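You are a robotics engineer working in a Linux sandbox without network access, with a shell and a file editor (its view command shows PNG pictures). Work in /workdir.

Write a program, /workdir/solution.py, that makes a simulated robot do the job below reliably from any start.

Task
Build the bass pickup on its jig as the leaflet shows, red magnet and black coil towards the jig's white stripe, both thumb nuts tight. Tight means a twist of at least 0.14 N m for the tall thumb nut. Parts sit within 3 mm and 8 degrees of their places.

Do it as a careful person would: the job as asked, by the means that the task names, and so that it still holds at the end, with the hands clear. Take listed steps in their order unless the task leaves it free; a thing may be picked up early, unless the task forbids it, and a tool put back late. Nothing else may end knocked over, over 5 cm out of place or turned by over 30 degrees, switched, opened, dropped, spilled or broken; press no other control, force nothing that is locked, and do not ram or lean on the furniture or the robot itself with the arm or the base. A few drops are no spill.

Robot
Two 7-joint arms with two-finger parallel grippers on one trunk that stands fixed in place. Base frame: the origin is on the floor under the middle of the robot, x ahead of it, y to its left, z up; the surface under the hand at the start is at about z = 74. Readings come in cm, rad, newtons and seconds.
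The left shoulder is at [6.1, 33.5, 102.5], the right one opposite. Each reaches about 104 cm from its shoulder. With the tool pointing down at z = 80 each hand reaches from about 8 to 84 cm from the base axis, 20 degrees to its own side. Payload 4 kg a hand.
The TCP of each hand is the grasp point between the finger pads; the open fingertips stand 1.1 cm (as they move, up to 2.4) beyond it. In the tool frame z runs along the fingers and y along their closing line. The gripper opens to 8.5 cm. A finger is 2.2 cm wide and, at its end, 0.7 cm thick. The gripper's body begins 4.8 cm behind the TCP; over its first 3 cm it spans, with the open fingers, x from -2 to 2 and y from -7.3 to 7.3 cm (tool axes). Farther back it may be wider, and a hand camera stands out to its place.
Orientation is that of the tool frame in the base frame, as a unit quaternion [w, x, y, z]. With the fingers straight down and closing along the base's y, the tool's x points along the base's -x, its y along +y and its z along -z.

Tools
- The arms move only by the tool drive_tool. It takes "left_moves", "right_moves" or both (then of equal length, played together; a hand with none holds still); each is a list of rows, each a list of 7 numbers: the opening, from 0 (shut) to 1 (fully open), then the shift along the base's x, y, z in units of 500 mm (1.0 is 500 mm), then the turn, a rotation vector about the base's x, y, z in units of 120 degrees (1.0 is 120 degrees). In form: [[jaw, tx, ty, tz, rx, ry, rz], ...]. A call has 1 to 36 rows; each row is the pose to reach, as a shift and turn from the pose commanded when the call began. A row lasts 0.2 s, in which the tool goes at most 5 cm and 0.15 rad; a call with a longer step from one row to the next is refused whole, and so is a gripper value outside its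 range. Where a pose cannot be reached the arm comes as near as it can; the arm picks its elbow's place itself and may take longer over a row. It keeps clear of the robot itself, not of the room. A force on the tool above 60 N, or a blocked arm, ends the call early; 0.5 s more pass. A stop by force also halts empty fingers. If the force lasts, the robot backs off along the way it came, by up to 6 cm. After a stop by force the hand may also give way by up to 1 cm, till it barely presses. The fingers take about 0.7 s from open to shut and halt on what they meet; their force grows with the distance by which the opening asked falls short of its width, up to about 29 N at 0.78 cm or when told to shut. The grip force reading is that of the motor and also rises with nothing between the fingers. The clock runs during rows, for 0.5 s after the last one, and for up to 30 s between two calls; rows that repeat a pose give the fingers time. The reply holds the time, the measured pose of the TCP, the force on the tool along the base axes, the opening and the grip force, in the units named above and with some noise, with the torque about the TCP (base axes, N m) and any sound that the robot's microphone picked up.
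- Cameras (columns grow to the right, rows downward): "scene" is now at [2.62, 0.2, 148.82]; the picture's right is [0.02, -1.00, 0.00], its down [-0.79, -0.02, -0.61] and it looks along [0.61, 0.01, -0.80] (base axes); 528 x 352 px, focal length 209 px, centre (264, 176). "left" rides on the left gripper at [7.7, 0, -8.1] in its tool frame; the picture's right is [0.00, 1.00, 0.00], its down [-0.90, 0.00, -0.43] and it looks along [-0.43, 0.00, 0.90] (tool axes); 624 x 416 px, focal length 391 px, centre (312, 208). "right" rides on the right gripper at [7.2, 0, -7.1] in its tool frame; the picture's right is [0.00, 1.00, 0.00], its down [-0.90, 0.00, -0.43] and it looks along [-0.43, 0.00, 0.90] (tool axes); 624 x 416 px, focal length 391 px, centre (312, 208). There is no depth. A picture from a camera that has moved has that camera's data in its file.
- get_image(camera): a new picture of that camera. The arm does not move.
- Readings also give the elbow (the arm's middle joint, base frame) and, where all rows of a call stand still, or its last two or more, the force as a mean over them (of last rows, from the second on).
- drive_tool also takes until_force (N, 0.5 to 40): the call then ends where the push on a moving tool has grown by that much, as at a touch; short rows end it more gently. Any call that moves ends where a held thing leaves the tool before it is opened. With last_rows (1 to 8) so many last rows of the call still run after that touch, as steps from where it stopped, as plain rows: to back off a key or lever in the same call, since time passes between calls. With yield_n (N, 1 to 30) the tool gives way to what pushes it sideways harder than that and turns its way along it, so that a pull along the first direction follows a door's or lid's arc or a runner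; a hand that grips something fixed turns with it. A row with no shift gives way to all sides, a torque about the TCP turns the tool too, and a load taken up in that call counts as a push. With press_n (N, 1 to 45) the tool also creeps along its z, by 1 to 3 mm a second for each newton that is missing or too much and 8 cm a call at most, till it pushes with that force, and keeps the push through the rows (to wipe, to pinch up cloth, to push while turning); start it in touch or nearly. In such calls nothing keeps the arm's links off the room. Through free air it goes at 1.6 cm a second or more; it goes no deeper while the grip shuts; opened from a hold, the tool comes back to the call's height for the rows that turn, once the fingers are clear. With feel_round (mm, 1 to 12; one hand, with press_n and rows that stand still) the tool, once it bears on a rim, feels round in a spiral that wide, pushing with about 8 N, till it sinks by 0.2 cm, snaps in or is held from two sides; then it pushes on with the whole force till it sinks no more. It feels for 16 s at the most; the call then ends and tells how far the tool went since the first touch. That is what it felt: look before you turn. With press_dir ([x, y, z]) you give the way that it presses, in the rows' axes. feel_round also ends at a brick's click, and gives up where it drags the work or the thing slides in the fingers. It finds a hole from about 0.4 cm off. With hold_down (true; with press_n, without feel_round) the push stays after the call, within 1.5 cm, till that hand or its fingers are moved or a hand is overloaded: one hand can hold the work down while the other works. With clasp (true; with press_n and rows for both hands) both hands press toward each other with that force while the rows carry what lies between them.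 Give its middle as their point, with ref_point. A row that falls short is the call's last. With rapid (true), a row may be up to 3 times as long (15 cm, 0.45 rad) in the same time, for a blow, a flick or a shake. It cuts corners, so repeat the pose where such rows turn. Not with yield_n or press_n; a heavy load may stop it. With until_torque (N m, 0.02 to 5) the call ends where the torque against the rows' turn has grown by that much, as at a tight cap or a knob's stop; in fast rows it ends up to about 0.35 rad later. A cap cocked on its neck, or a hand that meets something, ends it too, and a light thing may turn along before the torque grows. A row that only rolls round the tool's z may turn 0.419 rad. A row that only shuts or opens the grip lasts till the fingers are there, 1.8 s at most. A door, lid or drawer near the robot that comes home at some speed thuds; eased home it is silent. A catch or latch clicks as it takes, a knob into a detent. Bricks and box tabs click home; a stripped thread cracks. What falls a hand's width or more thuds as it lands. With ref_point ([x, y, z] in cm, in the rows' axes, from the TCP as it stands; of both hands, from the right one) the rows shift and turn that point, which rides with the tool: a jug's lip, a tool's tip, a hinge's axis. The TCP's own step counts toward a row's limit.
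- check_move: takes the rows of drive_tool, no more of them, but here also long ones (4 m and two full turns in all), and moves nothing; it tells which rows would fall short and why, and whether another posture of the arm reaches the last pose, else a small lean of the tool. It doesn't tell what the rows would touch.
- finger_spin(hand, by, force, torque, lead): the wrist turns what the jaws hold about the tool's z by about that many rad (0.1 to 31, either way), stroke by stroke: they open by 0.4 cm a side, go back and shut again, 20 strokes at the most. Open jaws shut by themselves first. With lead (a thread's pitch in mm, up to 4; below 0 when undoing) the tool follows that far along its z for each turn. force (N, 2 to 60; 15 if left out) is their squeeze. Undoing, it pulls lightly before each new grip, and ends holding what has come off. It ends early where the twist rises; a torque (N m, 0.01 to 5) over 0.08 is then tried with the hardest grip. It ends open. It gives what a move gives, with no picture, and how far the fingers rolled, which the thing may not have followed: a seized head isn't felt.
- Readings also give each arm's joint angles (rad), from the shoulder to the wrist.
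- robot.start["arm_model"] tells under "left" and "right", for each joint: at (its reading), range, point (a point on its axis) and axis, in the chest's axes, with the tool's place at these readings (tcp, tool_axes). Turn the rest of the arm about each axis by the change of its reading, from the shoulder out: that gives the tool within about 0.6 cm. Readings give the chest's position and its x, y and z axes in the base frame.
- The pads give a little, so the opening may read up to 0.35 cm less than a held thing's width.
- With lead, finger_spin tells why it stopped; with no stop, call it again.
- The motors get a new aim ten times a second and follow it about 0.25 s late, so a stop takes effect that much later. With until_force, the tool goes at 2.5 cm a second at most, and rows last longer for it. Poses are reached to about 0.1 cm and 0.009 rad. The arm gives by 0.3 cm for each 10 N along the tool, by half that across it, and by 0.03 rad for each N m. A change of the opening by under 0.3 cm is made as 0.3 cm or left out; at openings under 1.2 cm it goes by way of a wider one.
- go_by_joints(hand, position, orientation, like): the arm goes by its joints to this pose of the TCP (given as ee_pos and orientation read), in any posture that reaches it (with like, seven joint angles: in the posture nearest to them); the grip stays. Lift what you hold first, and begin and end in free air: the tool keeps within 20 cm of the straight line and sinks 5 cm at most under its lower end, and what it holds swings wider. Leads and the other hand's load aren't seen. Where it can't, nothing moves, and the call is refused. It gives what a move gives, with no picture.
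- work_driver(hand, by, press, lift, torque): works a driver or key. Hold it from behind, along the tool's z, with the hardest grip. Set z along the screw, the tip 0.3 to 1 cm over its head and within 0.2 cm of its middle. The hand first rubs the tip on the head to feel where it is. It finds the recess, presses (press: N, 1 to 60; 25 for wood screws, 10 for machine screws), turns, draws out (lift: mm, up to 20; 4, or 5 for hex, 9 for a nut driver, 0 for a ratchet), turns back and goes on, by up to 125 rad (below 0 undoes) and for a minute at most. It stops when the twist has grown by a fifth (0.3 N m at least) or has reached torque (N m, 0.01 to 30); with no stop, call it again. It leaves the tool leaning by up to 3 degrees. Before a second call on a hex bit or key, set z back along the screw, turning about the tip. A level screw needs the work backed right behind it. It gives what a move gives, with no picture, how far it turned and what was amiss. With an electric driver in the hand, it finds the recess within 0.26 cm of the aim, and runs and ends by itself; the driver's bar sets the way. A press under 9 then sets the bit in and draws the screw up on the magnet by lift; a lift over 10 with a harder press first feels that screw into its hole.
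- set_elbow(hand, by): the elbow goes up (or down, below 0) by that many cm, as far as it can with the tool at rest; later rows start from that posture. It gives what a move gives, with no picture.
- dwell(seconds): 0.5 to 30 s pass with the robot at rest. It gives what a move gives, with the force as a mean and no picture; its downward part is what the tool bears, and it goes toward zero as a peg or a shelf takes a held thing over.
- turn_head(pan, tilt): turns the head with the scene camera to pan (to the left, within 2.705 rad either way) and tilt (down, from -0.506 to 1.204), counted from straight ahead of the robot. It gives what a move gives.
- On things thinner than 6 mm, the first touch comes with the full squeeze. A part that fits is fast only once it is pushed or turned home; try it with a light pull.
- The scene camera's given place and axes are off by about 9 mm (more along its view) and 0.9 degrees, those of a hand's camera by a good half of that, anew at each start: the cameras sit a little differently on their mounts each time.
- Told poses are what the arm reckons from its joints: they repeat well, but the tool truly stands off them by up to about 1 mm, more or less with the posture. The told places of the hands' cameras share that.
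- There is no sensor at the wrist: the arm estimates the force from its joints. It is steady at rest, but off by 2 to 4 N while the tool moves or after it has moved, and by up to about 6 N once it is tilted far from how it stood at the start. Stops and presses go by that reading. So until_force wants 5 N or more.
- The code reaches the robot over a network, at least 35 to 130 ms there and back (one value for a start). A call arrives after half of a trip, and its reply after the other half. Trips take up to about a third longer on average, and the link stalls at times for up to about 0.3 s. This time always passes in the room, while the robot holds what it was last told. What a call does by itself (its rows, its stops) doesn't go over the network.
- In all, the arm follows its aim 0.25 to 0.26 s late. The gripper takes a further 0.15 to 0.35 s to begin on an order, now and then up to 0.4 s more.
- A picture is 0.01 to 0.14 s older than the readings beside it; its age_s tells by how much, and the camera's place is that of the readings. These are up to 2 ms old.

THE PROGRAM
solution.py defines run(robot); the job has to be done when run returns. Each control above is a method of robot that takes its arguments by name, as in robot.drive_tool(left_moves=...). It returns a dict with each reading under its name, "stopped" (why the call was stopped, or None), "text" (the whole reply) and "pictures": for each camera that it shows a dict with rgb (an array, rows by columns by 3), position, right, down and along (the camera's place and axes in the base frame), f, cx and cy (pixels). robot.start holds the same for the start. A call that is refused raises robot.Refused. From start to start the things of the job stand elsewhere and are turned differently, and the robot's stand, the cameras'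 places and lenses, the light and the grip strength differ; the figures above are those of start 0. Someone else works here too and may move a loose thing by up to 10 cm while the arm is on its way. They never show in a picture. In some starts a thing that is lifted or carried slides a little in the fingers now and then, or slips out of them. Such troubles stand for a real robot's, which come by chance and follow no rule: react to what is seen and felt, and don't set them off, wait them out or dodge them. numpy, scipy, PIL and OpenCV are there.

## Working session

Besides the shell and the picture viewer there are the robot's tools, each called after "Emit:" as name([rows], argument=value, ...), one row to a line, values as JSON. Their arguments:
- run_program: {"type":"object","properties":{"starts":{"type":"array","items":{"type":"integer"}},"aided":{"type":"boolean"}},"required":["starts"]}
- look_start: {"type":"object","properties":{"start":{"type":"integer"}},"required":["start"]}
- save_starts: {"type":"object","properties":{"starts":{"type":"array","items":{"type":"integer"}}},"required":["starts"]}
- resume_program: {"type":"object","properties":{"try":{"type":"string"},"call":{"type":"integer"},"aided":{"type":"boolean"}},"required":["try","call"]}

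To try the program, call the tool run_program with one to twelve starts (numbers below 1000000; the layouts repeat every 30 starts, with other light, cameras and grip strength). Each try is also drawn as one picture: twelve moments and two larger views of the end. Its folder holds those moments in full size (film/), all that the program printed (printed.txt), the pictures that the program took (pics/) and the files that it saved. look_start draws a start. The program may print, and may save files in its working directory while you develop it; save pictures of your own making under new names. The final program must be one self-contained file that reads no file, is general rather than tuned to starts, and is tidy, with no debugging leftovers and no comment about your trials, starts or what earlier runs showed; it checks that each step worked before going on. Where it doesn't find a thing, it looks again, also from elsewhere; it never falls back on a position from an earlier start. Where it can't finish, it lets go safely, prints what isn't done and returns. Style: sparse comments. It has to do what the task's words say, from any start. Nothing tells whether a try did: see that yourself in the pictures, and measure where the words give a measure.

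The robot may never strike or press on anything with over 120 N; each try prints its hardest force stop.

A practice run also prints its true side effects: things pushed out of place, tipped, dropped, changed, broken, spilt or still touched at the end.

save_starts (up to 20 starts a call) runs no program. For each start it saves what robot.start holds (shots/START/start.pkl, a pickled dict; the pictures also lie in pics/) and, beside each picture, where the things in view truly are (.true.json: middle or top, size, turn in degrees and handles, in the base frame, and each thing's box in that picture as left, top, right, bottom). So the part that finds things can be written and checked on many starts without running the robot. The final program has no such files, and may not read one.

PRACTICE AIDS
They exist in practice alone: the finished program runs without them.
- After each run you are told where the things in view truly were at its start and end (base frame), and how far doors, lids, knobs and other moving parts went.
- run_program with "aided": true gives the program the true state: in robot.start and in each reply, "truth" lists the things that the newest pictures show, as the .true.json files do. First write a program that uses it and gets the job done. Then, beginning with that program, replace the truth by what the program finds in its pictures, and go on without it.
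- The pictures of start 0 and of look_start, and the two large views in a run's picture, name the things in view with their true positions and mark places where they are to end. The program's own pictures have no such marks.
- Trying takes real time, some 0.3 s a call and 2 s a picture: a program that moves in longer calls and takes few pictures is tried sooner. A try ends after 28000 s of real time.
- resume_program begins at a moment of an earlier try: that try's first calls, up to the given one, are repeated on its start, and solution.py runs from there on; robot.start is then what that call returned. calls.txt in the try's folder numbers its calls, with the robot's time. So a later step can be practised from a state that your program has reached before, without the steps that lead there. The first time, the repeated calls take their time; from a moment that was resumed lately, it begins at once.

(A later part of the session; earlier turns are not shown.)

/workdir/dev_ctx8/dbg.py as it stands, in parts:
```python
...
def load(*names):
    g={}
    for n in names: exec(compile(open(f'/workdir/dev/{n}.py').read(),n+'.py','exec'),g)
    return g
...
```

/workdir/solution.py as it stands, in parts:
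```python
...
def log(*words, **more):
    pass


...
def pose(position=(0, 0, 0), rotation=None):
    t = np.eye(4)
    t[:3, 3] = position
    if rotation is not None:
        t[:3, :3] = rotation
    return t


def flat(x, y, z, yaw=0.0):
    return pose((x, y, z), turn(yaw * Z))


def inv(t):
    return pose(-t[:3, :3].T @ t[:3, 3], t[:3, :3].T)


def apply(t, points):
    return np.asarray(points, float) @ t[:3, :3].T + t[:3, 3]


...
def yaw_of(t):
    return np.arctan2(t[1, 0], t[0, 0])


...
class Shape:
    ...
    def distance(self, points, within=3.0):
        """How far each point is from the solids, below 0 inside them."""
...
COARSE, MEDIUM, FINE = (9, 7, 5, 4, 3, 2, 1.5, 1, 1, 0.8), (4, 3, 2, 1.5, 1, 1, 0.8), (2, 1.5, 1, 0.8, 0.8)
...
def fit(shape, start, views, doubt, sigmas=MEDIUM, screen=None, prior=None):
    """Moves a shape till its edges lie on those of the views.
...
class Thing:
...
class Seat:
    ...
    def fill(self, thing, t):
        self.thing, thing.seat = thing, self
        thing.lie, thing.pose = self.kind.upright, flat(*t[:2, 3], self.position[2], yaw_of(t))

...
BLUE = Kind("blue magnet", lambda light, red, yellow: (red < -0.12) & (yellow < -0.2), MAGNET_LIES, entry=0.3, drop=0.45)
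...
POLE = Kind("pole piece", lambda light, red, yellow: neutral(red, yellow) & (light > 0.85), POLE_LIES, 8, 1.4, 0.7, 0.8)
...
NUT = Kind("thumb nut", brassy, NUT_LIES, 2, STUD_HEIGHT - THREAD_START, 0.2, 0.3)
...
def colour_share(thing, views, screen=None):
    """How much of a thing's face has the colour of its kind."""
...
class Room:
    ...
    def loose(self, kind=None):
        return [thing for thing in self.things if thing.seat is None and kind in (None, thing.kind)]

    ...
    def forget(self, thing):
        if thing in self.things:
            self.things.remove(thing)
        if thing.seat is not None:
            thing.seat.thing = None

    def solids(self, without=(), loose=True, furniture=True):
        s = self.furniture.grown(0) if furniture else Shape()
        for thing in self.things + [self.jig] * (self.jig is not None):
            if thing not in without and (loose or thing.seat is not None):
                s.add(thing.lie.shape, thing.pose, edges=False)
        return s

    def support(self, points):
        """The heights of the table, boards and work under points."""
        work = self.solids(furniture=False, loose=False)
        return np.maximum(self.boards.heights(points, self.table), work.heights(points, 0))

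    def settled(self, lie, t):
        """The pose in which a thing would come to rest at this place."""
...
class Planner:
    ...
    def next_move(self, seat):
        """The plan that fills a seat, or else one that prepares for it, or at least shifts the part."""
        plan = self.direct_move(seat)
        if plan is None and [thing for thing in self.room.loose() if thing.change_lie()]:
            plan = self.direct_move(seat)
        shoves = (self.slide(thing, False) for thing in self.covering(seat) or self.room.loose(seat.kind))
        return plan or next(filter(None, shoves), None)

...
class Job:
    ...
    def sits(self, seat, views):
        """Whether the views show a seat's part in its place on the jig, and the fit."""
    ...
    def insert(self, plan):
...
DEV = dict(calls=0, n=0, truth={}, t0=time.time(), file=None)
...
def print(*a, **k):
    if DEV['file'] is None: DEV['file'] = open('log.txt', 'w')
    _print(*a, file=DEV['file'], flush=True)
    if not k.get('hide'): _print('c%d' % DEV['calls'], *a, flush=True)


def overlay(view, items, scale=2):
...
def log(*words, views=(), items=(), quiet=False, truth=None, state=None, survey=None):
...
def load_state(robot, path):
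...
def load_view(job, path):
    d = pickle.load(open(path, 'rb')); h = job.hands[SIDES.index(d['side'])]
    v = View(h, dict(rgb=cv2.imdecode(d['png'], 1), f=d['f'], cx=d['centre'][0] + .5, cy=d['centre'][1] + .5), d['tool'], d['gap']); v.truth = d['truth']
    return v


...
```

View /tmp/a.png

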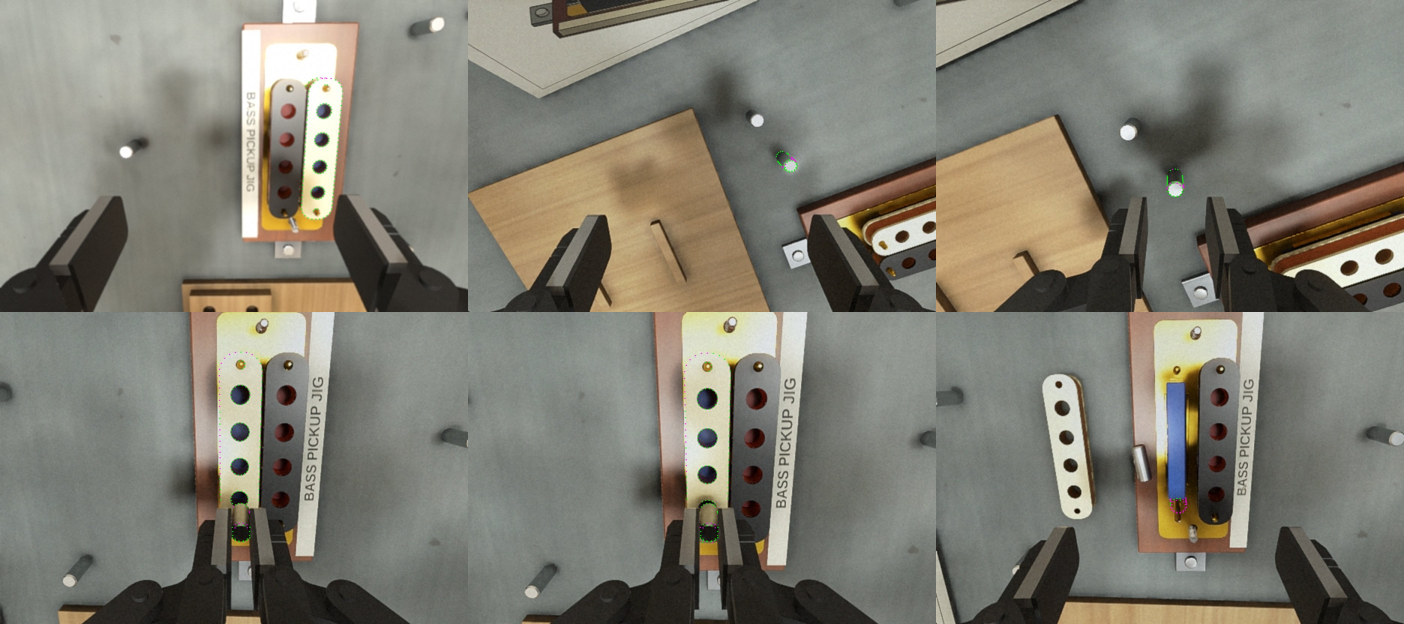

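```bash
cd /workdir; awk '{n=substr($1,2)+0} (n>=60 && n<=106) || (n>=150 && n<=184)' runs/033_start203/log.txt | grep -v "^c[0-9]* board" | cut -c1-170; echo; awk '{n=substr($1,2)+0} (n>=134 && n<=160)' runs/033_start236/log.txt | grep -v "^c[0-9]* board\|sits" | cut -c1-170
```

```text
c60 descended [-0.01 0.06 0.06|0.005 0.002 -0.002] False 2.17 
c61 gripped 0.38 0.38 20.70 [1.20 0.00 1.90] 
c64 load 0.83 0.36 [0.02 -0.03 -0.04|0.002 0.006 -0.004] False 
c64 base 0.72 0.26 [0.04 -0.00 -0.02|0.000 0.000 0.002]  <o003=c64>
c64 error [-0.05 -0.02 -0.05|-0.004 0.008 -0.003] 
c66 load 0.83 0.36 [-0.00 0.00 0.01|0.000 -0.001 0.001] False 
c66 base 0.75 0.28 [0.03 -0.02 -0.02|0.000 0.000 0.001]  <o004=c66>
c66 error [0.03 0.01 0.05|0.000 -0.003 -0.003] 
c67 descent False 0.08 0.00 [-0.09 -0.04  0.   -0.   -0.  ] [-0.70 -0.40 4.20] 
c73 sits base plate 0.81 1.89 [0.06 0.06 0.02] -0.01 0.05 0.00 jig 0.69 [ 0.02 -0.02  0.03] 
c73 check True  T[[[61.60 -10.90 76.80] 90.00 0]] <o005=c71> <o006=c73>
c73 PLAN red magnet [75.85  6.74 74.02] seat right 1.10 20.00 1.08 2.88 0.00 
c77 inspect red magnet [0.74] 0.71 [0.05 0.08 -0.01|-0.000 0.000 0.003]  T[[[75.90 6.70 74.50] -124.00 0]] <o007=c75> <o008=c77>
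c78 descended [-0.06 0.05 0.08|0.001 -0.001 -0.003] False 2.83 
c80 gripped 1.08 1.08 23.70 [0.70 -0.50 2.80] 
c84 gauged [1.08 1.08 1.08 1.08] 
c87 load 0.79 0.37 [0.28 -0.01 -0.65|0.001 -0.070 -0.002] False 
c87 base 0.90 0.37 [0.07 0.04 -0.00|0.000 0.000 0.003]  <o009=c87>
c87 error [0.10 -0.02 -0.68|0.067 0.001 -0.004] 
c89 load 0.76 0.37 [-0.04 0.00 0.05|0.000 -0.017 -0.001] False 
c89 base 0.89 0.38 [0.07 0.05 0.01|0.000 0.000 0.002]  <o010=c89>
c89 error [-0.05 -0.01 -0.18|0.017 -0.002 0.001] 
c90 descent False 0.69 0.45 [-0.07 -0.01 -0.    0.   -0.  ] [-1.40 0.40 8.80] 
c91 felt stopped in row 3 (right hand): it sank and bears again, or is held from two sides; the commanded pose is now the measured one 0.67 [ 0.18  0.16 -0.    0.03  0.02
c94 load 0.85 0.38 [-0.06 -0.02 0.07|0.003 -0.004 -0.008] False 
c94 base 0.90 0.39 [0.05 -0.10 0.01|0.000 0.000 0.002]  <o011=c94>
c94 error [0.16 -0.07 0.12|0.003 -0.008 -0.005] 
c96 load 0.71 0.38 [-0.00 0.00 -0.01|-0.001 0.007 0.001] False 
c96 base 0.89 0.42 [0.01 -0.08 0.02|0.000 0.000 0.002]  <o012=c96>
c96 error [0.01 0.00 -0.04|-0.010 0.003 -0.004] 
c97 descent False 0.62 0.34 [-0.02  0.01 -0.    0.   -0.  ] [-1.30 -0.60 5.80] 
c98 felt stopped in row 3 (right hand): it sank and bears again, or is held from two sides; the commanded pose is now the measured one 0.63 [-0.1  -0.2   0.01 -0.01 -0.01
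c101 load 0.89 0.34 [-0.01 0.02 0.02|-0.000 -0.002 0.002] False 
c101 base 0.90 0.39 [0.09 0.06 -0.00|0.000 0.000 -0.006]  <o013=c101>
c101 error [0.07 0.03 0.06|-0.002 -0.004 -0.005] 
c103 load 0.78 0.34 [-0.02 0.01 0.04|0.001 -0.008 -0.001] False 
c103 base 0.89 0.39 [0.11 0.05 0.01|0.000 0.000 -0.005]  <o014=c103>
c103 error [-0.02 -0.02 0.03|0.007 -0.004 0.003] 
c104 descent False 0.55 0.23 [-0.06 -0.01 -0.    0.   -0.  ] [-0.80 0.70 7.40] 
c105 felt stopped in row 3 (right hand): it sank and bears again, or is held from two sides; the commanded pose is now the measured one 0.58 [-0.02  0.25 -0.01  0.01 -0. 
c150 inspect blue magnet [0.76] 0.74 [0.03 -0.02 -0.04|0.000 -0.000 0.001]  T[[[63.80 19.80 75.30] -75.00 0]] <o027=c148> <o028=c150>
c151 descended [-0.02 0.03 -0.02|0.008 0.003 -0.004] False 2.90 
c152 gripped 1.08 1.08 24.10 [0.60 1.30 0.30] 
c156 gauged [1.08 1.08 1.08 1.08] 
c159 load 0.78 0.62 [0.05 -0.03 -0.06|0.011 0.019 -0.002] False 
c159 base 0.42 0.51 [0.03 0.15 -0.03|0.000 0.000 -0.010]  <o029=c159>
c159 error [-0.01 0.19 -0.16|0.018 0.011 -0.019] 
c161 load 0.80 0.62 [0.00 -0.01 0.00|0.004 -0.003 0.002] False 
c161 base 0.47 0.57 [0.02 0.26 -0.05|0.000 0.000 -0.009]  <o030=c161>
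c161 error [0.05 0.13 0.05|-0.002 0.004 0.009] 
c163 load 0.82 0.62 [-0.00 -0.00 0.01|0.003 -0.002 -0.000] False 
c163 base 0.57 0.52 [0.05 -0.05 -0.03|0.000 0.000 -0.008]  <o031=c163>
c163 error [0.00 -0.26 0.03|-0.004 0.008 0.002] 
c165 load 0.78 0.62 [-0.00 -0.00 0.00|0.003 -0.000 -0.000] False 
c165 base 0.49 0.55 [0.02 0.12 -0.04|0.000 0.000 -0.008]  <o032=c165>
c165 error [-0.02 0.10 -0.04|-0.007 0.002 0.002] 
c167 descent False 0.34 0.23 [ 0.01 -0.   -0.01  0.   -0.01] [-1.40 1.30 0.40] 
c173 sits blue magnet 0.85 2.00 [0.03 0.28 0.2 ] 0.08 0.32 0.00 jig 0.74 [-0.03 -0.12 -0.09] 
c173 check False  T[[[62.70 -10.70 76.10] -90.00 2]] <o033=c171> <o034=c173>
c176 pressed blue magnet 0.27 True [-0.20 0.60 2.00] 
c177 wiggled 0.25 
c182 sits blue magnet 0.79 1.90 [0.03 0.27 0.2 ] 0.03 0.37 0.01 jig 0.71 [-0.01  0.    0.01] 
c182 check False  T[[[62.80 -10.70 76.10] -90.00 2]] <o035=c180> <o036=c182>
c182 not home 0.75 [0.02 0.29 0.22] [ 0.03 -0.04  1.  ] 

c136 check True  T[[[67.80 -5.90 75.90] 90.00 0]] <o022=c134> <o023=c136>
c136 PLAN black coil [ 63.85 -16.43  74.37] seat right 1.69 15.91 2.15 3.15 0.00 
c140 inspect black coil [0.74] 0.69 [0.03 0.08 0.09|0.102 -0.005 -0.001]  T[[[63.80 -16.60 75.10] -8.00 21]] <o024=c138> <o025=c140>
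c141 descended [0.01 -0.30 0.89|-0.006 -0.006 -0.001] True 3.11 
c148 looked again [ 63.85 -16.43  74.98] [0 0 0 0 0 0 0 0]  <o026=c144> <o027=c146> <o028=c148>
c148 PLAN black coil [ 63.86 -16.41  74.38] seat right 2.29 19.82 2.15 3.15 0.00 
c153 inspect black coil [0.77] 0.76 [0.10 0.15 -0.02|0.092 -0.021 -0.001]  T[[[63.80 -16.60 75.10] -8.00 21]] <o029=c151> <o030=c153>
c154 descended [0.02 -0.25 0.70|-0.004 0.004 -0.002] True 3.17 
```

```bash
cd /workdir; python3 - <<'EOF'
import cv2, numpy as np
t=[cv2.imread(f'/workdir/runs/033_start203/o{n:03d}.jpg')[:,350:900] for n in (9,30,31)]
cv2.imwrite('/tmp/a.png',cv2.resize(np.hstack(t),None,fx=0.8,fy=0.8,interpolation=cv2.INTER_AREA))
EOF
cat dev/off.py | head -40; grep -n "def colour_share" -A16 dev/p6_find.py; grep -n "^def fit" -A48 dev/p2_fit.py
```

```text
"""Offline helpers: survey(layout) -> job, views, truth."""
import sys; sys.path.insert(0,'/workdir'); import os, glob; os.chdir('/tmp')
from solution import *
DEV['mute']=True
def folder(n):
    return [f for f in sorted(glob.glob('/workdir/runs/02[1-4]_start*')) if int(f.split('start')[1])%30==n][0]
def kind_of(name):
    if 'board' in name: return None
    for k in PARTS:
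        w=k.name.split()
        if w[0] in name and w[-1] in name: return k
def truth(n):
    f=folder(n); last=min(int(os.path.basename(p)[:-4]) for p in glob.glob(f+'/states/*')); seen=[]
    for p in glob.glob(f+'/views/*'):
        if int(os.path.basename(p)[:-4])<=last:
            for t in pickle.load(open(p,'rb'))['truth']:
                if not any(s['name']==t['name'] and np.linalg.norm(np.subtract(s['centre'],t['centre']))<.6 for s in seen): seen.append(t)
    return seen
def first_state(n):
    f=folder(n); return f+'/states/%d.pkl'%min(int(os.path.basename(p)[:-4]) for p in glob.glob(f+'/states/*'))
def survey_views(job,n):
    d=pickle.load(open(folder(n)+'/survey2.pkl','rb'))
    return [View(job.hands[SIDES.index(v['side'])],dict(rgb=cv2.imdecode(v['png'],1),f=390.9,cx=312,cy=208),v['tool'],v['gap']) for v in d['views']]
def centre(t):
    p=t.lie.shape.edges(1000*Z)[0]; u=apply(inv(t.lie.rest),p)
    return apply(t.pose@t.lie.rest,(u.min(0)+u.max(0))/2*(0,0,1))
def compare(job,n):
    out=[]; left=list(job.room.things); worst=0
    for t in truth(n):
        k=kind_of(t['name'])
        if k is None: continue
        c=[x for x in left if x.kind is k]; x=min(c,key=lambda x:np.linalg.norm(centre(x)-t['centre'])) if c else None
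        e=np.linalg.norm(centre(x)-t['centre']) if x else 99
        if e>1.2: out.append('MISS %s %s t%d'%(k.name,t['centre'],t['tilt'])); continue
        left.remove(x); tilt=np.degrees(angle_between((x.pose@x.lie.rest)[:3,2],Z))
        if e>.3 or abs(tilt-t['tilt'])>8: out.append('off %s %s e%.2f t%d/%d s%.2f'%(k.name,t['centre'],e,tilt,t['tilt'],x.score))
    out+=['FALSE %s %s l%d s%.2f'%(x.kind.name,x.position.round(1),x.kind.lies.index(x.lie),x.score) for x in left]
    return out
def resurvey(n):
    job=load_state(None,first_state(n)); room=job.room; views=survey_views(job,n)
107:def colour_share(thing, views, screen=None):
108-    """How much of a thing's face has the colour of its kind."""
109-    face, shares = apply(thing.pose, thing.lie.face), []
110-    for view in views:
111-        seen = view.shows(face)
112-        if screen is not None:
113-            seen &= ~screen.hides(face, view.camera[:3, 3], 0.03)
114-        if seen.mean() > 0.25:
115-            u, v = view.pixels(face[seen]).round().astype(int).T
116-            shares.append((thing.lie.colour or thing.kind.colour)(*view.tones(view.rgb[v, u].astype(float))).mean())
117-    return np.mean(shares) if shares else 0.0
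118-
119-
120-def turned_doubt(rotation, shifts, turns):
121-    """The covariance of a pose from standard deviations along the axes of a rotation."""
122-    axes = np.kron(np.eye(2), rotation[:3, :3])
123-    return axes @ np.diag(np.square([*shifts, *turns])) @ axes.T
142:def fit(shape, start, views, doubt, sigmas=MEDIUM, screen=None, prior=None):
143-    """Moves a shape till its edges lie on those of the views.
144-
145-    doubt holds the six standard deviations of the prior pose (or is its 6 x 6 covariance).
146-    """
147-    t, prior = start, start if prior is None else prior
148-    stiffness = np.linalg.inv(doubt) if np.ndim(doubt) == 2 else np.diag(1 / np.square(doubt))
149-    for sigma in (*sigmas, None):
150-        h, g = stiffness.copy(), stiffness @ difference(prior, t)
151-        quality, seen = [], 0.0
152-        for view in views:
153-            points, uv, normal, share = edge_samples(view, shape, t, screen)
154-            if len(points) < 4:
155-                continue
156-            offset, belief, best = match_edges(view, uv, normal, sigma or 1.0)
157-            gradient = pixel_gradient(view, points, normal)
158-            jacobian = np.hstack([gradient, np.cross(points - t[:3, 3], gradient)])
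159-            weight = belief / (0.8 + 0.5 * (sigma or 1.0)) ** 2
160-            h += jacobian.T @ (jacobian * weight[:, None])
161-            g += jacobian.T @ (weight * offset)
162-            quality.append(best)
163-            seen += share
164-        if sigma:
165-            t = nudged(t, np.linalg.solve(h, g))
166-    return Fit(t, np.concatenate(quality).mean() if quality else 0.0, seen, np.linalg.inv(h))
```

View /tmp/a.png

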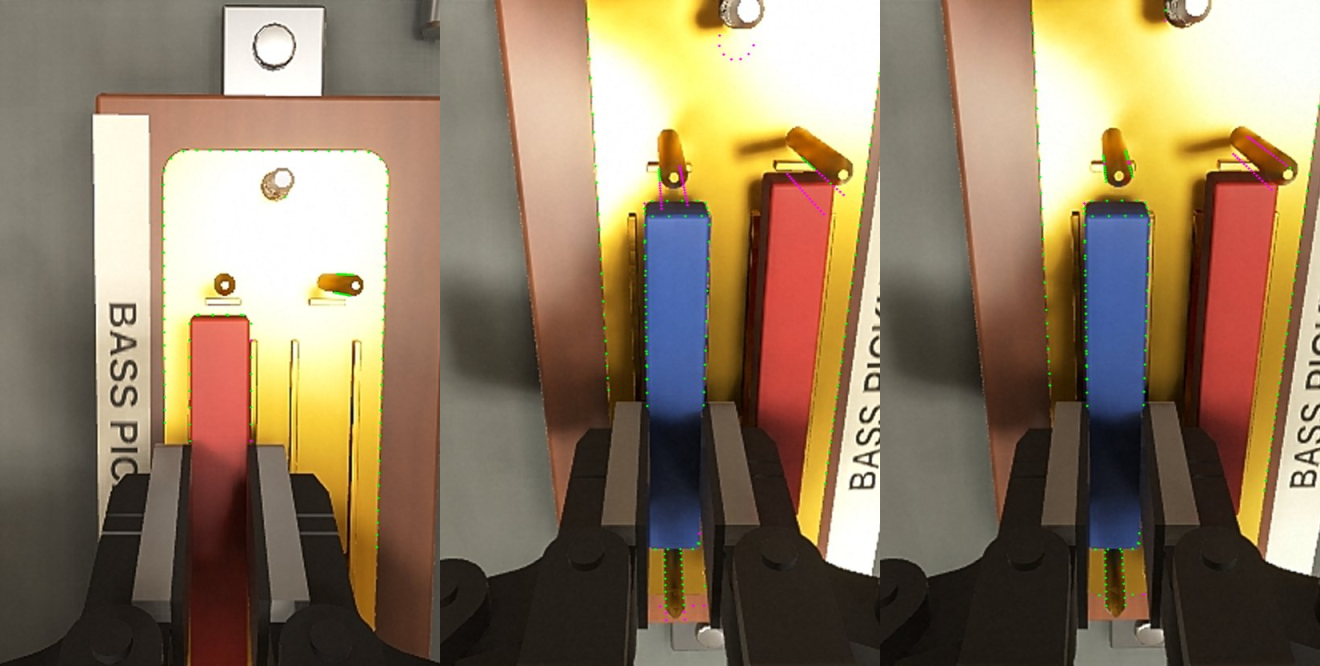

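```bash
cd /workdir; cat > /tmp/seated.py <<'EOF'
import sys; sys.path.insert(0,'/workdir'); import os, glob, re; os.chdir('/tmp')
from solution import *
DEV['mute']=True
from multiprocessing import Pool
def one(f):
    out=[]
    lines=open(f+'/log.txt').read().split('\n')
    states=sorted(int(os.path.basename(p)[:-4]) for p in glob.glob(f+'/states/*'))
    last=None
    for l in lines:
        m=re.match(r'c(\d+) check True.*<o\d+=c(\d+)> <o\d+=c(\d+)>',l)
        if not m: continue
        c=int(m[1])
        if c not in states: continue
        job=load_state(None,f+'/states/%d.pkl'%c); room=job.room
        views=[load_view(job,f+'/views/%s.pkl'%k) for k in m.groups()[1:]]
        n=sum(s.thing is not None for s in job.seats)
        if n not in (2,3,4,5,9,13,14,15): continue
        for i,s in enumerate(job.seats):
            present=s.thing is not None
            if not present and not (n,i) in ((2,2),(4,4),(9,9),(9,10),(9,11),(9,12),(13,13),(15,15)): continue
            if not present:
                th=Thing(s.kind,s.kind.upright,s.pose); room.things.append(th); s.fill(th,s.pose)
            th=s.thing
            sight=room.sight(th,views)
            if sight>0.5:
                home,r=job.sits(s,views)
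                out.append((f[-12:],c,n,i,present,round(sight,2),bool(home),round(r.score,2),round(float(colour_share(th,views,room.solids([th]))),2)))
            if not present: room.forget(th)
    return out
if __name__=='__main__':
    fs=sorted(glob.glob('/workdir/runs/029_*')+glob.glob('/workdir/runs/031_*')+glob.glob('/workdir/runs/033_*'))
    with Pool(4) as p: res=sum(p.map(one,fs),[])
    pickle.dump(res,open('/tmp/seated.pkl','wb'))
EOF
nproc; time OMP_NUM_THREADS=1 python3 /tmp/seated.py; python3 - <<'EOF'
import pickle, numpy as np, collections
r=pickle.load(open('/tmp/seated.pkl','rb'))
names=['plate','red','blue','black','cream']+['pole']*8+['cover','nut','nut']
g=collections.defaultdict(list)
for f,c,n,i,p,s,h,sc,col in r: g[(n,names[i],p)].append((s,h,sc,col))
for k in sorted(g):
    a=np.array(g[k],float); b=a[a[:,0]>0.95]
    if len(b): print(k,len(a),len(b),'sight',np.percentile(a[:,0],[0,50]).round(2),'home',b[:,1].mean().round(2),'score',np.percentile(b[:,2],[0,5,50,100]).round(2),'col',np.percentile(b[:,3],[0,5,50,100]).round(2))
EOF
cat runs/0{29,31,33}_*/log.txt | grep " base 0" | awk '{print int($3*20)/20}' | sort -n | uniq -c | tr '\n' ' '
```

```text
2
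(2, 'blue', False) 28 28 sight [1.47 1.99] home 0.0 score [0.25 0.25 0.31 0.38] col [0. 0. 0. 0.]
(2, 'plate', True) 28 28 sight [1.3  1.54] home 1.0 score [0.68 0.72 0.78 0.84] col [0.89 0.91 0.96 0.97]
(2, 'red', True) 28 28 sight [1.98 2.  ] home 1.0 score [0.69 0.69 0.74 0.81] col [0.73 0.89 0.95 1.  ]
(3, 'blue', True) 28 28 sight [1.99 2.  ] home 1.0 score [0.71 0.72 0.79 0.84] col [0.81 0.83 0.94 1.  ]
(3, 'plate', True) 28 28 sight [1.16 1.34] home 1.0 score [0.69 0.7  0.76 0.85] col [0.82 0.87 0.93 0.96]
(3, 'red', True) 28 28 sight [1.98 2.  ] home 1.0 score [0.65 0.66 0.68 0.79] col [0.8  0.88 0.94 1.  ]
(4, 'black', True) 28 28 sight [1.92 1.94] home 1.0 score [0.65 0.67 0.73 0.77] col [0.68 0.69 0.74 0.84]
(4, 'blue', True) 28 28 sight [1.76 2.  ] home 1.0 score [0.7  0.72 0.77 0.84] col [0.79 0.85 0.96 1.  ]
(4, 'cream', False) 28 28 sight [1.52 1.9 ] home 0.0 score [0.15 0.17 0.2  0.32] col [0.   0.   0.01 0.1 ]
(5, 'black', True) 28 28 sight [1.93 1.94] home 1.0 score [0.61 0.66 0.7  0.78] col [0.67 0.67 0.77 0.83]
(5, 'cream', True) 28 28 sight [1.92 1.94] home 1.0 score [0.72 0.75 0.84 0.91] col [0.56 0.61 0.76 0.84]
(9, 'black', True) 28 28 sight [1.88 1.94] home 1.0 score [0.63 0.67 0.71 0.79] col [0.54 0.6  0.7  0.77]
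(9, 'cream', True) 28 28 sight [1.46 1.5 ] home 1.0 score [0.63 0.64 0.73 0.84] col [0.55 0.65 0.74 0.87]
(9, 'pole', False) 112 112 sight [2. 2.] home 0.0 score [0.12 0.16 0.48 0.57] col [0.   0.   0.01 0.19]
(9, 'pole', True) 112 112 sight [2. 2.] home 1.0 score [0.37 0.42 0.56 0.75] col [0.5 0.5 1.  1. ]
(13, 'black', True) 27 27 sight [1.43 1.5 ] home 0.93 score [0.6  0.64 0.72 0.81] col [0.71 0.74 0.85 0.98]
(13, 'cover', False) 27 27 sight [1.6  1.74] home 0.0 score [0.28 0.28 0.36 0.47] col [0.27 0.27 0.34 0.42]
(13, 'cream', True) 27 27 sight [1.26 1.48] home 1.0 score [0.77 0.77 0.82 0.87] col [0.78 0.82 0.92 0.98]
(13, 'pole', True) 216 216 sight [1. 2.] home 1.0 score [0.36 0.48 0.6  0.75] col [0.5  0.85 1.   1.  ]
(14, 'cover', True) 27 27 sight [1.6  1.65] home 1.0 score [0.63 0.64 0.7  0.76] col [0.94 0.94 0.97 1.  ]
(14, 'pole', True) 216 216 sight [1. 2.] home 1.0 score [0.55 0.61 0.72 0.83] col [0.43 0.59 1.   1.  ]
(15, 'cover', True) 27 27 sight [1.32 1.36] home 1.0 score [0.6  0.62 0.69 0.78] col [0.97 0.97 0.99 1.  ]
(15, 'nut', False) 18 8 sight [0.55 0.88] home 0.0 score [0.06 0.06 0.08 0.14] col [0.   0.   0.02 0.07]
(15, 'nut', True) 27 27 sight [2. 2.] home 1.0 score [0.54 0.55 0.61 0.68] col [0.61 0.72 0.99 1.  ]
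(15, 'pole', True) 216 216 sight [1. 2.] home 0.96 score [0.   0.53 0.7  0.84] col [0.79 0.9  1.   1.  ]
      2 0.4       3 0.45       6 0.5      37 0.55     107 0.6     171 0.65     248 0.7     252 0.75     155 0.8      17 0.85       3 0.9 
real	2m7.828s
user	4m10.332s
sys	0m1.548s
```

```bash
cd /workdir; grep -n "def see_base" -A11 dev/p8_job.py; cat > /tmp/b.py <<'EOF'
import sys; sys.path.insert(0,'/workdir'); import os, glob, re; os.chdir('/tmp')
from solution import *
DEV['mute']=True
f='/workdir/runs/033_start203'
states=sorted(int(os.path.basename(p)[:-4]) for p in glob.glob(f+'/states/*'))
c=max(s for s in states if s<159)
job=load_state(None,f+'/states/%d.pkl'%c); room=job.room
base=job.seats[0].thing; blue=room.loose(BLUE)[0]
print(base.position, room.jig.position)
ims=[]
for k in (159,161,163,165):
    v=load_view(job,f+'/views/%d.pkl'%k)
    screen=room.solids([base,blue],furniture=False)
    for d in (0,-.3,.3,-.6,.6):
        r=fit(base.lie.shape, base.pose@pose(d*X), [v], (0.15, 0.15, 0.03, 0.002, 0.002, 0.01), MEDIUM, screen, base.pose)
        print(k,d,round(r.score,2),(r.pose[:3,3]-base.position), np.sqrt(np.diag(r.doubt if hasattr(r,'doubt') else r[3]))[:2] if 0 else '',hide=False)
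    ims.append(overlay(v,[(base.lie.shape,base.pose,screen)])[:,350:900])
cv2.imwrite('/tmp/a.png',cv2.resize(np.hstack(ims[1:3]),None,fx=0.7,fy=0.7,interpolation=cv2.INTER_AREA)[:,:,::-1])
EOF
python3 /tmp/b.py
```

```text
305:    def see_base(self, hand, view, base):
306-        """How the thing that takes the load stands off its own seat, as this view shows it."""
307-        screen = self.room.solids([base, hand.load.thing], furniture=False)
308-        screen.add(hand.load.thing.lie.shape, view.tool @ hand.load.pose, edges=False)
309-        result = fit(base.lie.shape, base.pose, [view], (0.15, 0.15, 0.03, 0.002, 0.002, 0.01), MEDIUM, screen)
310-        seat = base.seat.pose
311-        t = flat(*result.pose[:3, 3], yaw_of(seat) + wrap(yaw_of(result.pose) - yaw_of(seat), np.pi))
312-        log("base", result.score, result.seen, difference(t, seat), views=[view], items=[(hand.load.thing.lie.shape, view.tool @ hand.load.pose, None), (base.lie.shape, result.pose, screen)])
313-        return t @ inv(seat)
314-
315-    def align(self, plan):
316-        """Brings the load just over its seat, by what one picture shows of both, and returns the goal."""
c145 [ 61.63 -10.79  75.22] [ 61.57 -10.85  75.22]
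c145 159 0 0.35 [-0.03  0.09 -0.03] 
c145 159 -0.3 0.6 [-0.03 -0.29 -0.02] 
c145 159 0.3 0.37 [-0.03  0.2  -0.03] 
c145 159 -0.6 0.6 [-0.03 -0.29 -0.02] 
c145 159 0.6 0.29 [-0.03  0.54 -0.03] 
c145 161 0 0.44 [-0.04  0.19 -0.04] 
c145 161 -0.3 0.68 [-0.03 -0.3  -0.03] 
c145 161 0.3 0.44 [-0.04  0.2  -0.05] 
c145 161 -0.6 0.68 [-0.03 -0.3  -0.03] 
c145 161 0.6 0.38 [-0.04  0.43 -0.04] 
c145 163 0 0.52 [-0.01 -0.11 -0.03] 
c145 163 -0.3 0.65 [-0.   -0.24 -0.01] 
c145 163 0.3 0.44 [-0.01  0.17 -0.04] 
c145 163 -0.6 0.54 [-0.01 -0.68 -0.03] 
c145 163 0.6 0.43 [-0.01  0.3  -0.03] 
c145 165 0 0.47 [-0.04  0.03 -0.04] 
c145 165 -0.3 0.67 [-0.03 -0.23 -0.02] 
c145 165 0.3 0.46 [-0.04  0.17 -0.04] 
c145 165 -0.6 0.51 [-0.03 -0.68 -0.03] 
c145 165 0.6 0.35 [-0.04  0.53 -0.04] 
```

View /tmp/a.png

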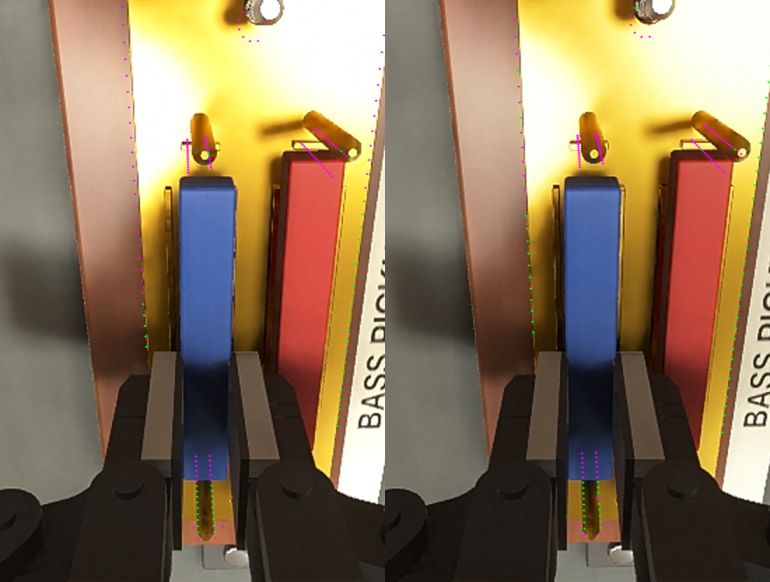

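```bash
cd /workdir; cat dev/sub.py; grep -n "def look_again" -A30 dev/p8_job.py; grep -n "def check" -A36 dev/p8_job.py; grep -n "def insert" -A34 dev/p8_job.py; grep -n "def fit_in" -A9 dev/p8_job.py; grep -n "def gauge" -B12 -A22 dev/p8_job.py
```

```text
def sub(path, old, new, count=1):
    path='/workdir/dev/'+path
    s=open(path).read()
    assert old in s, (path, old)
    open(path,'w').write(s.replace(old,new,count))
def between(path, first, last, new):
    """replace from the start of `first` up to (not including) `last`"""
    path='/workdir/dev/'+path
    s=open(path).read()
    a=s.index(first); b=s.index(last,a) if last else len(s)
    open(path,'w').write(s[:a]+new+s[b:])
94:    def look_again(self, point):
95-        """Brings what is known of the things round a point up to date."""
96-        room = self.room
97-        point = np.array([*point[:2], room.table + 1])
98-        views = self.views_round(point, 27)
99-        room.follow_boards(views)
100-        for thing in room.loose():
101-            if room.sight(thing, views) > 1.5 and room.locate(thing, views, MEDIUM).score < 0.25:
102-                log("gone", thing.kind.name, thing.score, thing.position)
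103-                self.lose(thing)
104-        waiting = [seat for seat in self.seats if seat.thing is None]
105-        for seat in waiting:
106-            if seat.kind is waiting[0].kind and room.missing(seat.kind):
107-                result = self.sits(seat, views)[1]
108-                if result.score > 0.3 and colour_share(Thing(seat.kind, seat.kind.upright, result.pose), views) > 0.3:
109-                    self.check(seat)
110-        for kind in PARTS:
111-            room.add_things(kind, views, point, 20, 0.06)
112-        placed = [seat for seat in self.seats if seat.thing is not None]
113-        for seat in placed if not any(map(room.missing, PARTS)) else ():
114-            if seat.kind.lies is placed[-1].kind.lies and room.sight(seat.thing, views) > 1.5:
115-                if not self.sits(seat, views)[0] and not self.check(seat):
116-                    room.add_things(seat.kind, views, point, 20, 0.06)
117-        log("looked again", point, [room.missing(kind) for kind in PARTS], views=views, items=[(thing.lie.shape, thing.pose) for thing in room.loose()])
118-
119-    def lose(self, thing, where=None):
120-        self.room.forget(thing)
121-        self.tight[thing.seat] = 0
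122-        self.last_seen[thing.kind] = thing.position if where is None else where
123-
124-    def search(self, kind, round_number):
175:    def check(self, seat, hand=None):
176-        """Makes sure that a seat's part is home, by eye and in doubt by pressing on it, and notes how it is."""
177-        room, kind = self.room, seat.kind
178-        for pressed in (False, True):
179-            views = self.views_over(hand, hand.tool, (0, 0, FULL_GAP), (3, 6, FULL_GAP)) if hand else []
180-            if len(views) < 2:
181-                views += self.views_round(seat.position, 20, 2)
182-            home, result = self.sits(seat, views)
183-            log("check", home, views=views, items=[(seat.kind.upright.shape, result.pose, self.room.solids([seat.thing]))], truth=seat)
184-            offset = result.pose[:3, 3] - seat.position
185-            nearly = np.linalg.norm(offset[:2]) < 0.35 and result.pose[2, 2] > 0.98 and result.score > 0.2
186-            pressable = offset[2] >= 0.2 and result.score >= 0.4 if kind is POLE else kind not in (PLATE, NUT)
187-            if home or pressed or not (nearly and pressable):
188-                break
189-            hand, height = self.press(seat)
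190-            if abs(height) < 0.17 and kind not in (COVER, POLE):
191-                home = True
192-                break
193-        thing = seat.thing or Thing(kind, kind.upright, seat.pose)
194-        self.lose(thing)
195-        if home:
196-            room.things.append(thing)
197-            seat.fill(thing, result.pose)
198-            return True
199-        seat.misses += 1
200-        starts = [result.pose]
201-        for lean, yaw in itertools.product((0.3, 0.6, 0.9), np.arange(8) * np.pi / 4) if kind.upright.round else ():
202-            starts.append(shifted(seat.pose, (kind.entry - 0.1) * Z) @ flat(0, 0, 0, yaw) @ pose(rotation=turn(lean * Y)))
203-        best = surest(room.refine(Thing(kind, kind.upright, start), views) for start in starts)
204-        log("not home", best.score, best.pose[:3, 3] - seat.position, best.pose[:3, 2])
205-        if best.score > 0.36:
206-            room.things.append(best)
207-        return False
208-
209-    def inspect(self, plan):
210-        """Looks at a thing from close by. False if it does not lie quite as was thought."""
211-        room, thing, hand = self.room, plan.thing, plan.hand
333:    def insert(self, plan):
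334-        hand, load, kind = plan.hand, plan.hand.load, plan.thing.kind
335-
336-        def height():
337-            return (hand.tool @ load.pose)[2, 3] - goal[2, 3]
338-
339-        for _ in range(1 if kind.upright.round else 3):
340-            goal = self.align(plan)
341-            drop = self.planner.least_drop(goal @ load.tool, load.width, kind.drop, self.room.solids([load.thing]))
342-            drop = plan.drop if drop is None else drop
343-            for feelings in range(3):
344-                hand.carry(between(hand.tool, shifted(goal, (drop or -0.15) * Z) @ load.tool, 0.1), until_force=TOUCH)
345-                log("descent", bool(hand.stopped), height(), drop, difference(goal, hand.tool @ load.pose)[[0, 1, 3, 4, 5]], hand.reading["force"])
346-                before = height()
347-                if before < max(drop + 0.2, kind.falls_home):
348-                    if kind is COVER and before > 0.08:
349-                        self.wiggle(hand)
350-                        log("wiggled", height(), difference(goal, hand.tool @ load.pose))
351-                    return
352-                if feelings == 2:
353-                    break
354-                hand.carry([hand.tool], press_n=8, feel_round=3, press_dir=[0, 0, -1])
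355-                log("felt", hand.stopped, height(), difference(goal, hand.tool @ load.pose)[[0, 1, 3, 4, 5]])
356-                if height() > before - 0.12:
357-                    break
358-                self.see_load(hand, hand.look(), False)
359-                goal = shifted(goal, ((hand.tool @ load.pose)[:3, 3] - goal[:3, 3]) * (1, 1, 0))
360-            hand.carry(between(hand.tool, shifted(hand.tool, (kind.entry + 1 - height()) * Z), 0.3))
361-        raise Trouble(f"the {kind.name} does not go into its place")
362-
363-    @staticmethod
364-    def wiggle(hand):
365-        """Works a part down with a light push and small circles."""
366-        steps = [(0.12 * np.cos(a), 0.12 * np.sin(a), 0, 0, 0, 0.015 * np.sin(a / 3)) for a in np.arange(30) * np.pi / 5]
367-        path = [nudged(hand.tool, np.array(step)) for step in steps] + [hand.tool]
449:    def fit_in(self, plan):
450-        self.doubts = [plan.seat.position]
451-        self.insert(plan)
452-        plan.seat.fill(plan.thing, plan.goal)
453-        self.release(plan.hand)
454-        if not self.check(plan.seat, plan.hand):
455-            raise Trouble(f"the {plan.thing.kind.name} is not home")
456-
457-    def empty_hand(self, hand):
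458-        """Puts down what a hand still holds, or notes where it lost it, and backs off."""
241-            raise Trouble(f"the fingers missed the {thing.kind.name}")
242-        if thing.lie in MAGNET_LIES and hold.width < 2 and not self.gauge(hand, thing):
243-            hand.grip(plan.opening)
244-            hand.move(over, shift=0.5)
245-            return False
246-        thing.pose = thing.pose @ plan.twin
247-        slack = apply(inv(hand.tool), tool[:3, 3]) * (1, 0, 1)
248-        hand.load = Load(thing, shifted(inv(hold.tool), slack), hand.gap)
249-        hand.carry(between(hand.tool, shifted(hand.tool, 1.2 * up), 0.4) + [shifted(hand.tool, 2.0 * up)])
250-        return True
251-
252-    @staticmethod
253:    def gauge(hand, magnet):
254-        """Tells by its width whether a magnet lies flat or on its side. False if that is not as was thought."""
255-        gaps = []
256-        for _ in range(4):
257-            hand.grip(0)
258-            gaps.append(hand.gap)
259-        log("gauged", gaps)
260-        before, magnet.lie = magnet.lie, MAGNET_LIES[0 if np.mean(gaps) > 1.045 else 1]
261-        return magnet.lie is before
262-
263-    def slide(self, plan):
264-        hand, over = plan.hand, shifted(plan.grasp, 1.2 * Z)
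265-        hand.drive(between(hand.tool, over, 0.5) + between(over, shifted(plan.grasp, -0.7 * Z), 0.15), until_force=TOUCH)
266-        log("touched", bool(hand.stopped), difference(hand.tool, plan.grasp))
267-        end = plan.goal @ plan.twin @ plan.hold.tool
268-        end[2, 3] = hand.tool[2, 3]
269-        hand.drive(between(hand.tool, end, 0.25, 0.03), press_n=8, press_dir=[0, 0, -1])
270-        log("slid", hand.stopped, difference(hand.tool, end), hand.reading["force"])
271-        hand.move(shifted(hand.tool, 4 * Z), shift=0.8)
272-        self.lose(plan.thing, plan.goal[:3, 3])
273-        self.look_again(plan.goal[:3, 3])
274-
275-    @staticmethod
```

```bash
cd /workdir; cat > /tmp/cover.py <<'EOF'
import sys; sys.path.insert(0,'/workdir'); import os, glob, re; os.chdir('/tmp')
from solution import *
DEV['mute']=True
import time
from multiprocessing import Pool
f='/workdir/runs/033_start217'
states=sorted(int(os.path.basename(p)[:-4]) for p in glob.glob(f+'/states/*'))
def state(n):
    for c in states:
        job=load_state(None,f+'/states/%d.pkl'%c)
        if sum(s.thing is not None for s in job.seats)==n: return job
def trial(a):
    n,seed=a
    rng=np.random.default_rng(seed); job=JOBS[n]; room=job.room; seat=job.seats[n]; kind=seat.kind
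    room.things=[t for t in room.things if t.seat is not None]
    lie=kind.lies[-1] if kind in (POLE,NUT) else kind.lies[0]
    while True:
        yaw=rng.uniform(-3.14,3.14) if rng.random()<.4 else rng.integers(4)*np.pi/2+rng.normal()*.08
        t=room.jig.pose@flat(rng.uniform(-11,11),rng.uniform(-7,7),0,yaw)
        t=room.settled(lie,t)
        if t[2,2]<0.999 and kind in (POLE,): continue
        if t[2,2]<0.96: continue
        th=Thing(kind,lie,t)
        g=room.support(apply(flat(*t[:2,3],0,yaw_of(t)),lie.sole))
        d=room.solids().distance(np.vstack([th.outline,apply(t,lie.core)])+0.12*Z)
        if d.min()>0.0 and (d.min()<0.9): break
    room.things.append(th)
    t0=time.time(); p=job.planner.next_move(seat)
    rel=inv(room.jig.pose)@t
    return n,None if p is None else 'slide' if p.level is not None else 'hold', rel[:3,3].round(1).tolist(), int(np.degrees(yaw_of(rel))), round(time.time()-t0,1)
ns=[int(a) for a in sys.argv[2:]]
JOBS={n:state(n) for n in ns}
if __name__=='__main__':
    with Pool(2) as p: res=p.map(trial,[(n,s) for n in ns for s in range(int(sys.argv[1]))],1)
    for n in ns:
        r=[x for x in res if x[0]==n]
        print(n,collections.Counter(x[1] for x in r),'time',max(x[4] for x in r))
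        print([x[1:4] for x in r if x[1]!='hold'])
EOF
time OMP_NUM_THREADS=1 python3 /tmp/cover.py 60 12 15; grep -n "^JIG_HEIGHT\|^PLATE_\|^STUD\|^POST\|^ROW\|^COIL_SEAT\|^BOARD\|^BOLT" dev/p3_models.py; grep -n "def make_jig" -A14 dev/p3_models.py;  grep -n "def make_plate" -A12 dev/p3_models.py
```

```text
c349 12 Counter({'hold': 48, 'slide': 8, None: 4}) time 23.5
c349 [('slide', [9.9, -2.6, -1.2], -88), ('slide', [-2.4, -0.1, 2.6], -7), ('slide', [10.0, -2.8, -1.2], -79), ('slide', [-9.7, -2.7, -1.2], 91), ('slide', [4.7, 3.3, 0.0], -160), (None, [-6.2, -1.8, 0.2], -179), ('slide', [0.4, -3.3, 0.0], 2), (None, [-5.4, 1.2, 0.2], 92), (None, [4.5, -2.5, 0.1], 173), (None, [-6.3, -1.3, 0.2], 172), ('slide', [3.7, -5.2, -1.2], -16), ('slide', [5.9, -2.3, 0.2], -174)]
c349 15 Counter({'hold': 57, 'slide': 3}) time 13.7
c349 [('slide', [-4.0, 4.0, -0.1], 175), ('slide', [-2.9, -4.0, -0.1], -2), ('slide', [3.7, -5.2, -1.2], -16)]
6:JIG_HEIGHT, PLATE_THICKNESS, BOARD = 1.2, 0.15, 0.8
7:BOLT, STUD, POST, ROW, PITCH = 9.7, 6.4, 4.3, 1.15, 1.9
8:STUD_HEIGHT, POST_HEIGHT, COIL_SEAT, THREAD_START, THREAD_END = 1.87, 3.2, 1.15, 0.88, 0.36
14:def make_jig():
15-    """Origin in the middle of the top, the stripe on the side of -y."""
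16-    s = Shape().solid(17, 8, 0, -JIG_HEIGHT, 0).rim(16.9, 7.98, 0, -0.01)
17-    for y, z in ((-2.72, 0.02), (-4.01, 0.02), (-4.01, -0.86)):
18-        s.line((-8.05, y, z), (8.05, y, z))
19-    for k in (-1, 1):
20-        s.line((k * 8.05, -4.01, 0.02), (k * 8.05, -2.72, 0.02))
21-        s.rod(0.5, 0, STUD_HEIGHT - 0.3, (k * STUD, 0)).ring(0.31, STUD_HEIGHT, (k * STUD, 0))
22-        s.solid(2.4, 2.32, 0, -JIG_HEIGHT, -0.8, (k * 9.45, 0)).rim(2.4, 2.32, 0, -0.8, (k * 9.45, 0))
23-        s.ring(0.87, -0.5, (k * BOLT, 0))
24-    return s
25-
26-
27-def make_plate():
28-    s = Shape().solid(14.4, 5, 0.6, 0, PLATE_THICKNESS).rim(14.4, 5, 0.6, PLATE_THICKNESS)
27:def make_plate():
28-    s = Shape().solid(14.4, 5, 0.6, 0, PLATE_THICKNESS).rim(14.4, 5, 0.6, PLATE_THICKNESS)
29-    for k in (-1, 1):
30-        s.ring(0.6, PLATE_THICKNESS, (k * STUD, 0))
31-        for row in (-ROW, ROW):
32-            s.rod(0.38, PLATE_THICKNESS, POST_HEIGHT - 0.2, (k * POST, row))
33-    return s
34-
35-
36-def make_coil():
37-    s = Shape().solid(9.8, 2.15, 0.95, 0, 1.4).rim(9.8, 2.15, 0.95, 1.4).rim(9.8, 2.15, 0.95, 0.04)
38-    for k in (-1, 1):
39-        s.ring(0.42, 1.4, (k * POST, 0))
real	3m53.548s
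user	7m39.595s
sys	0m0.157s
```

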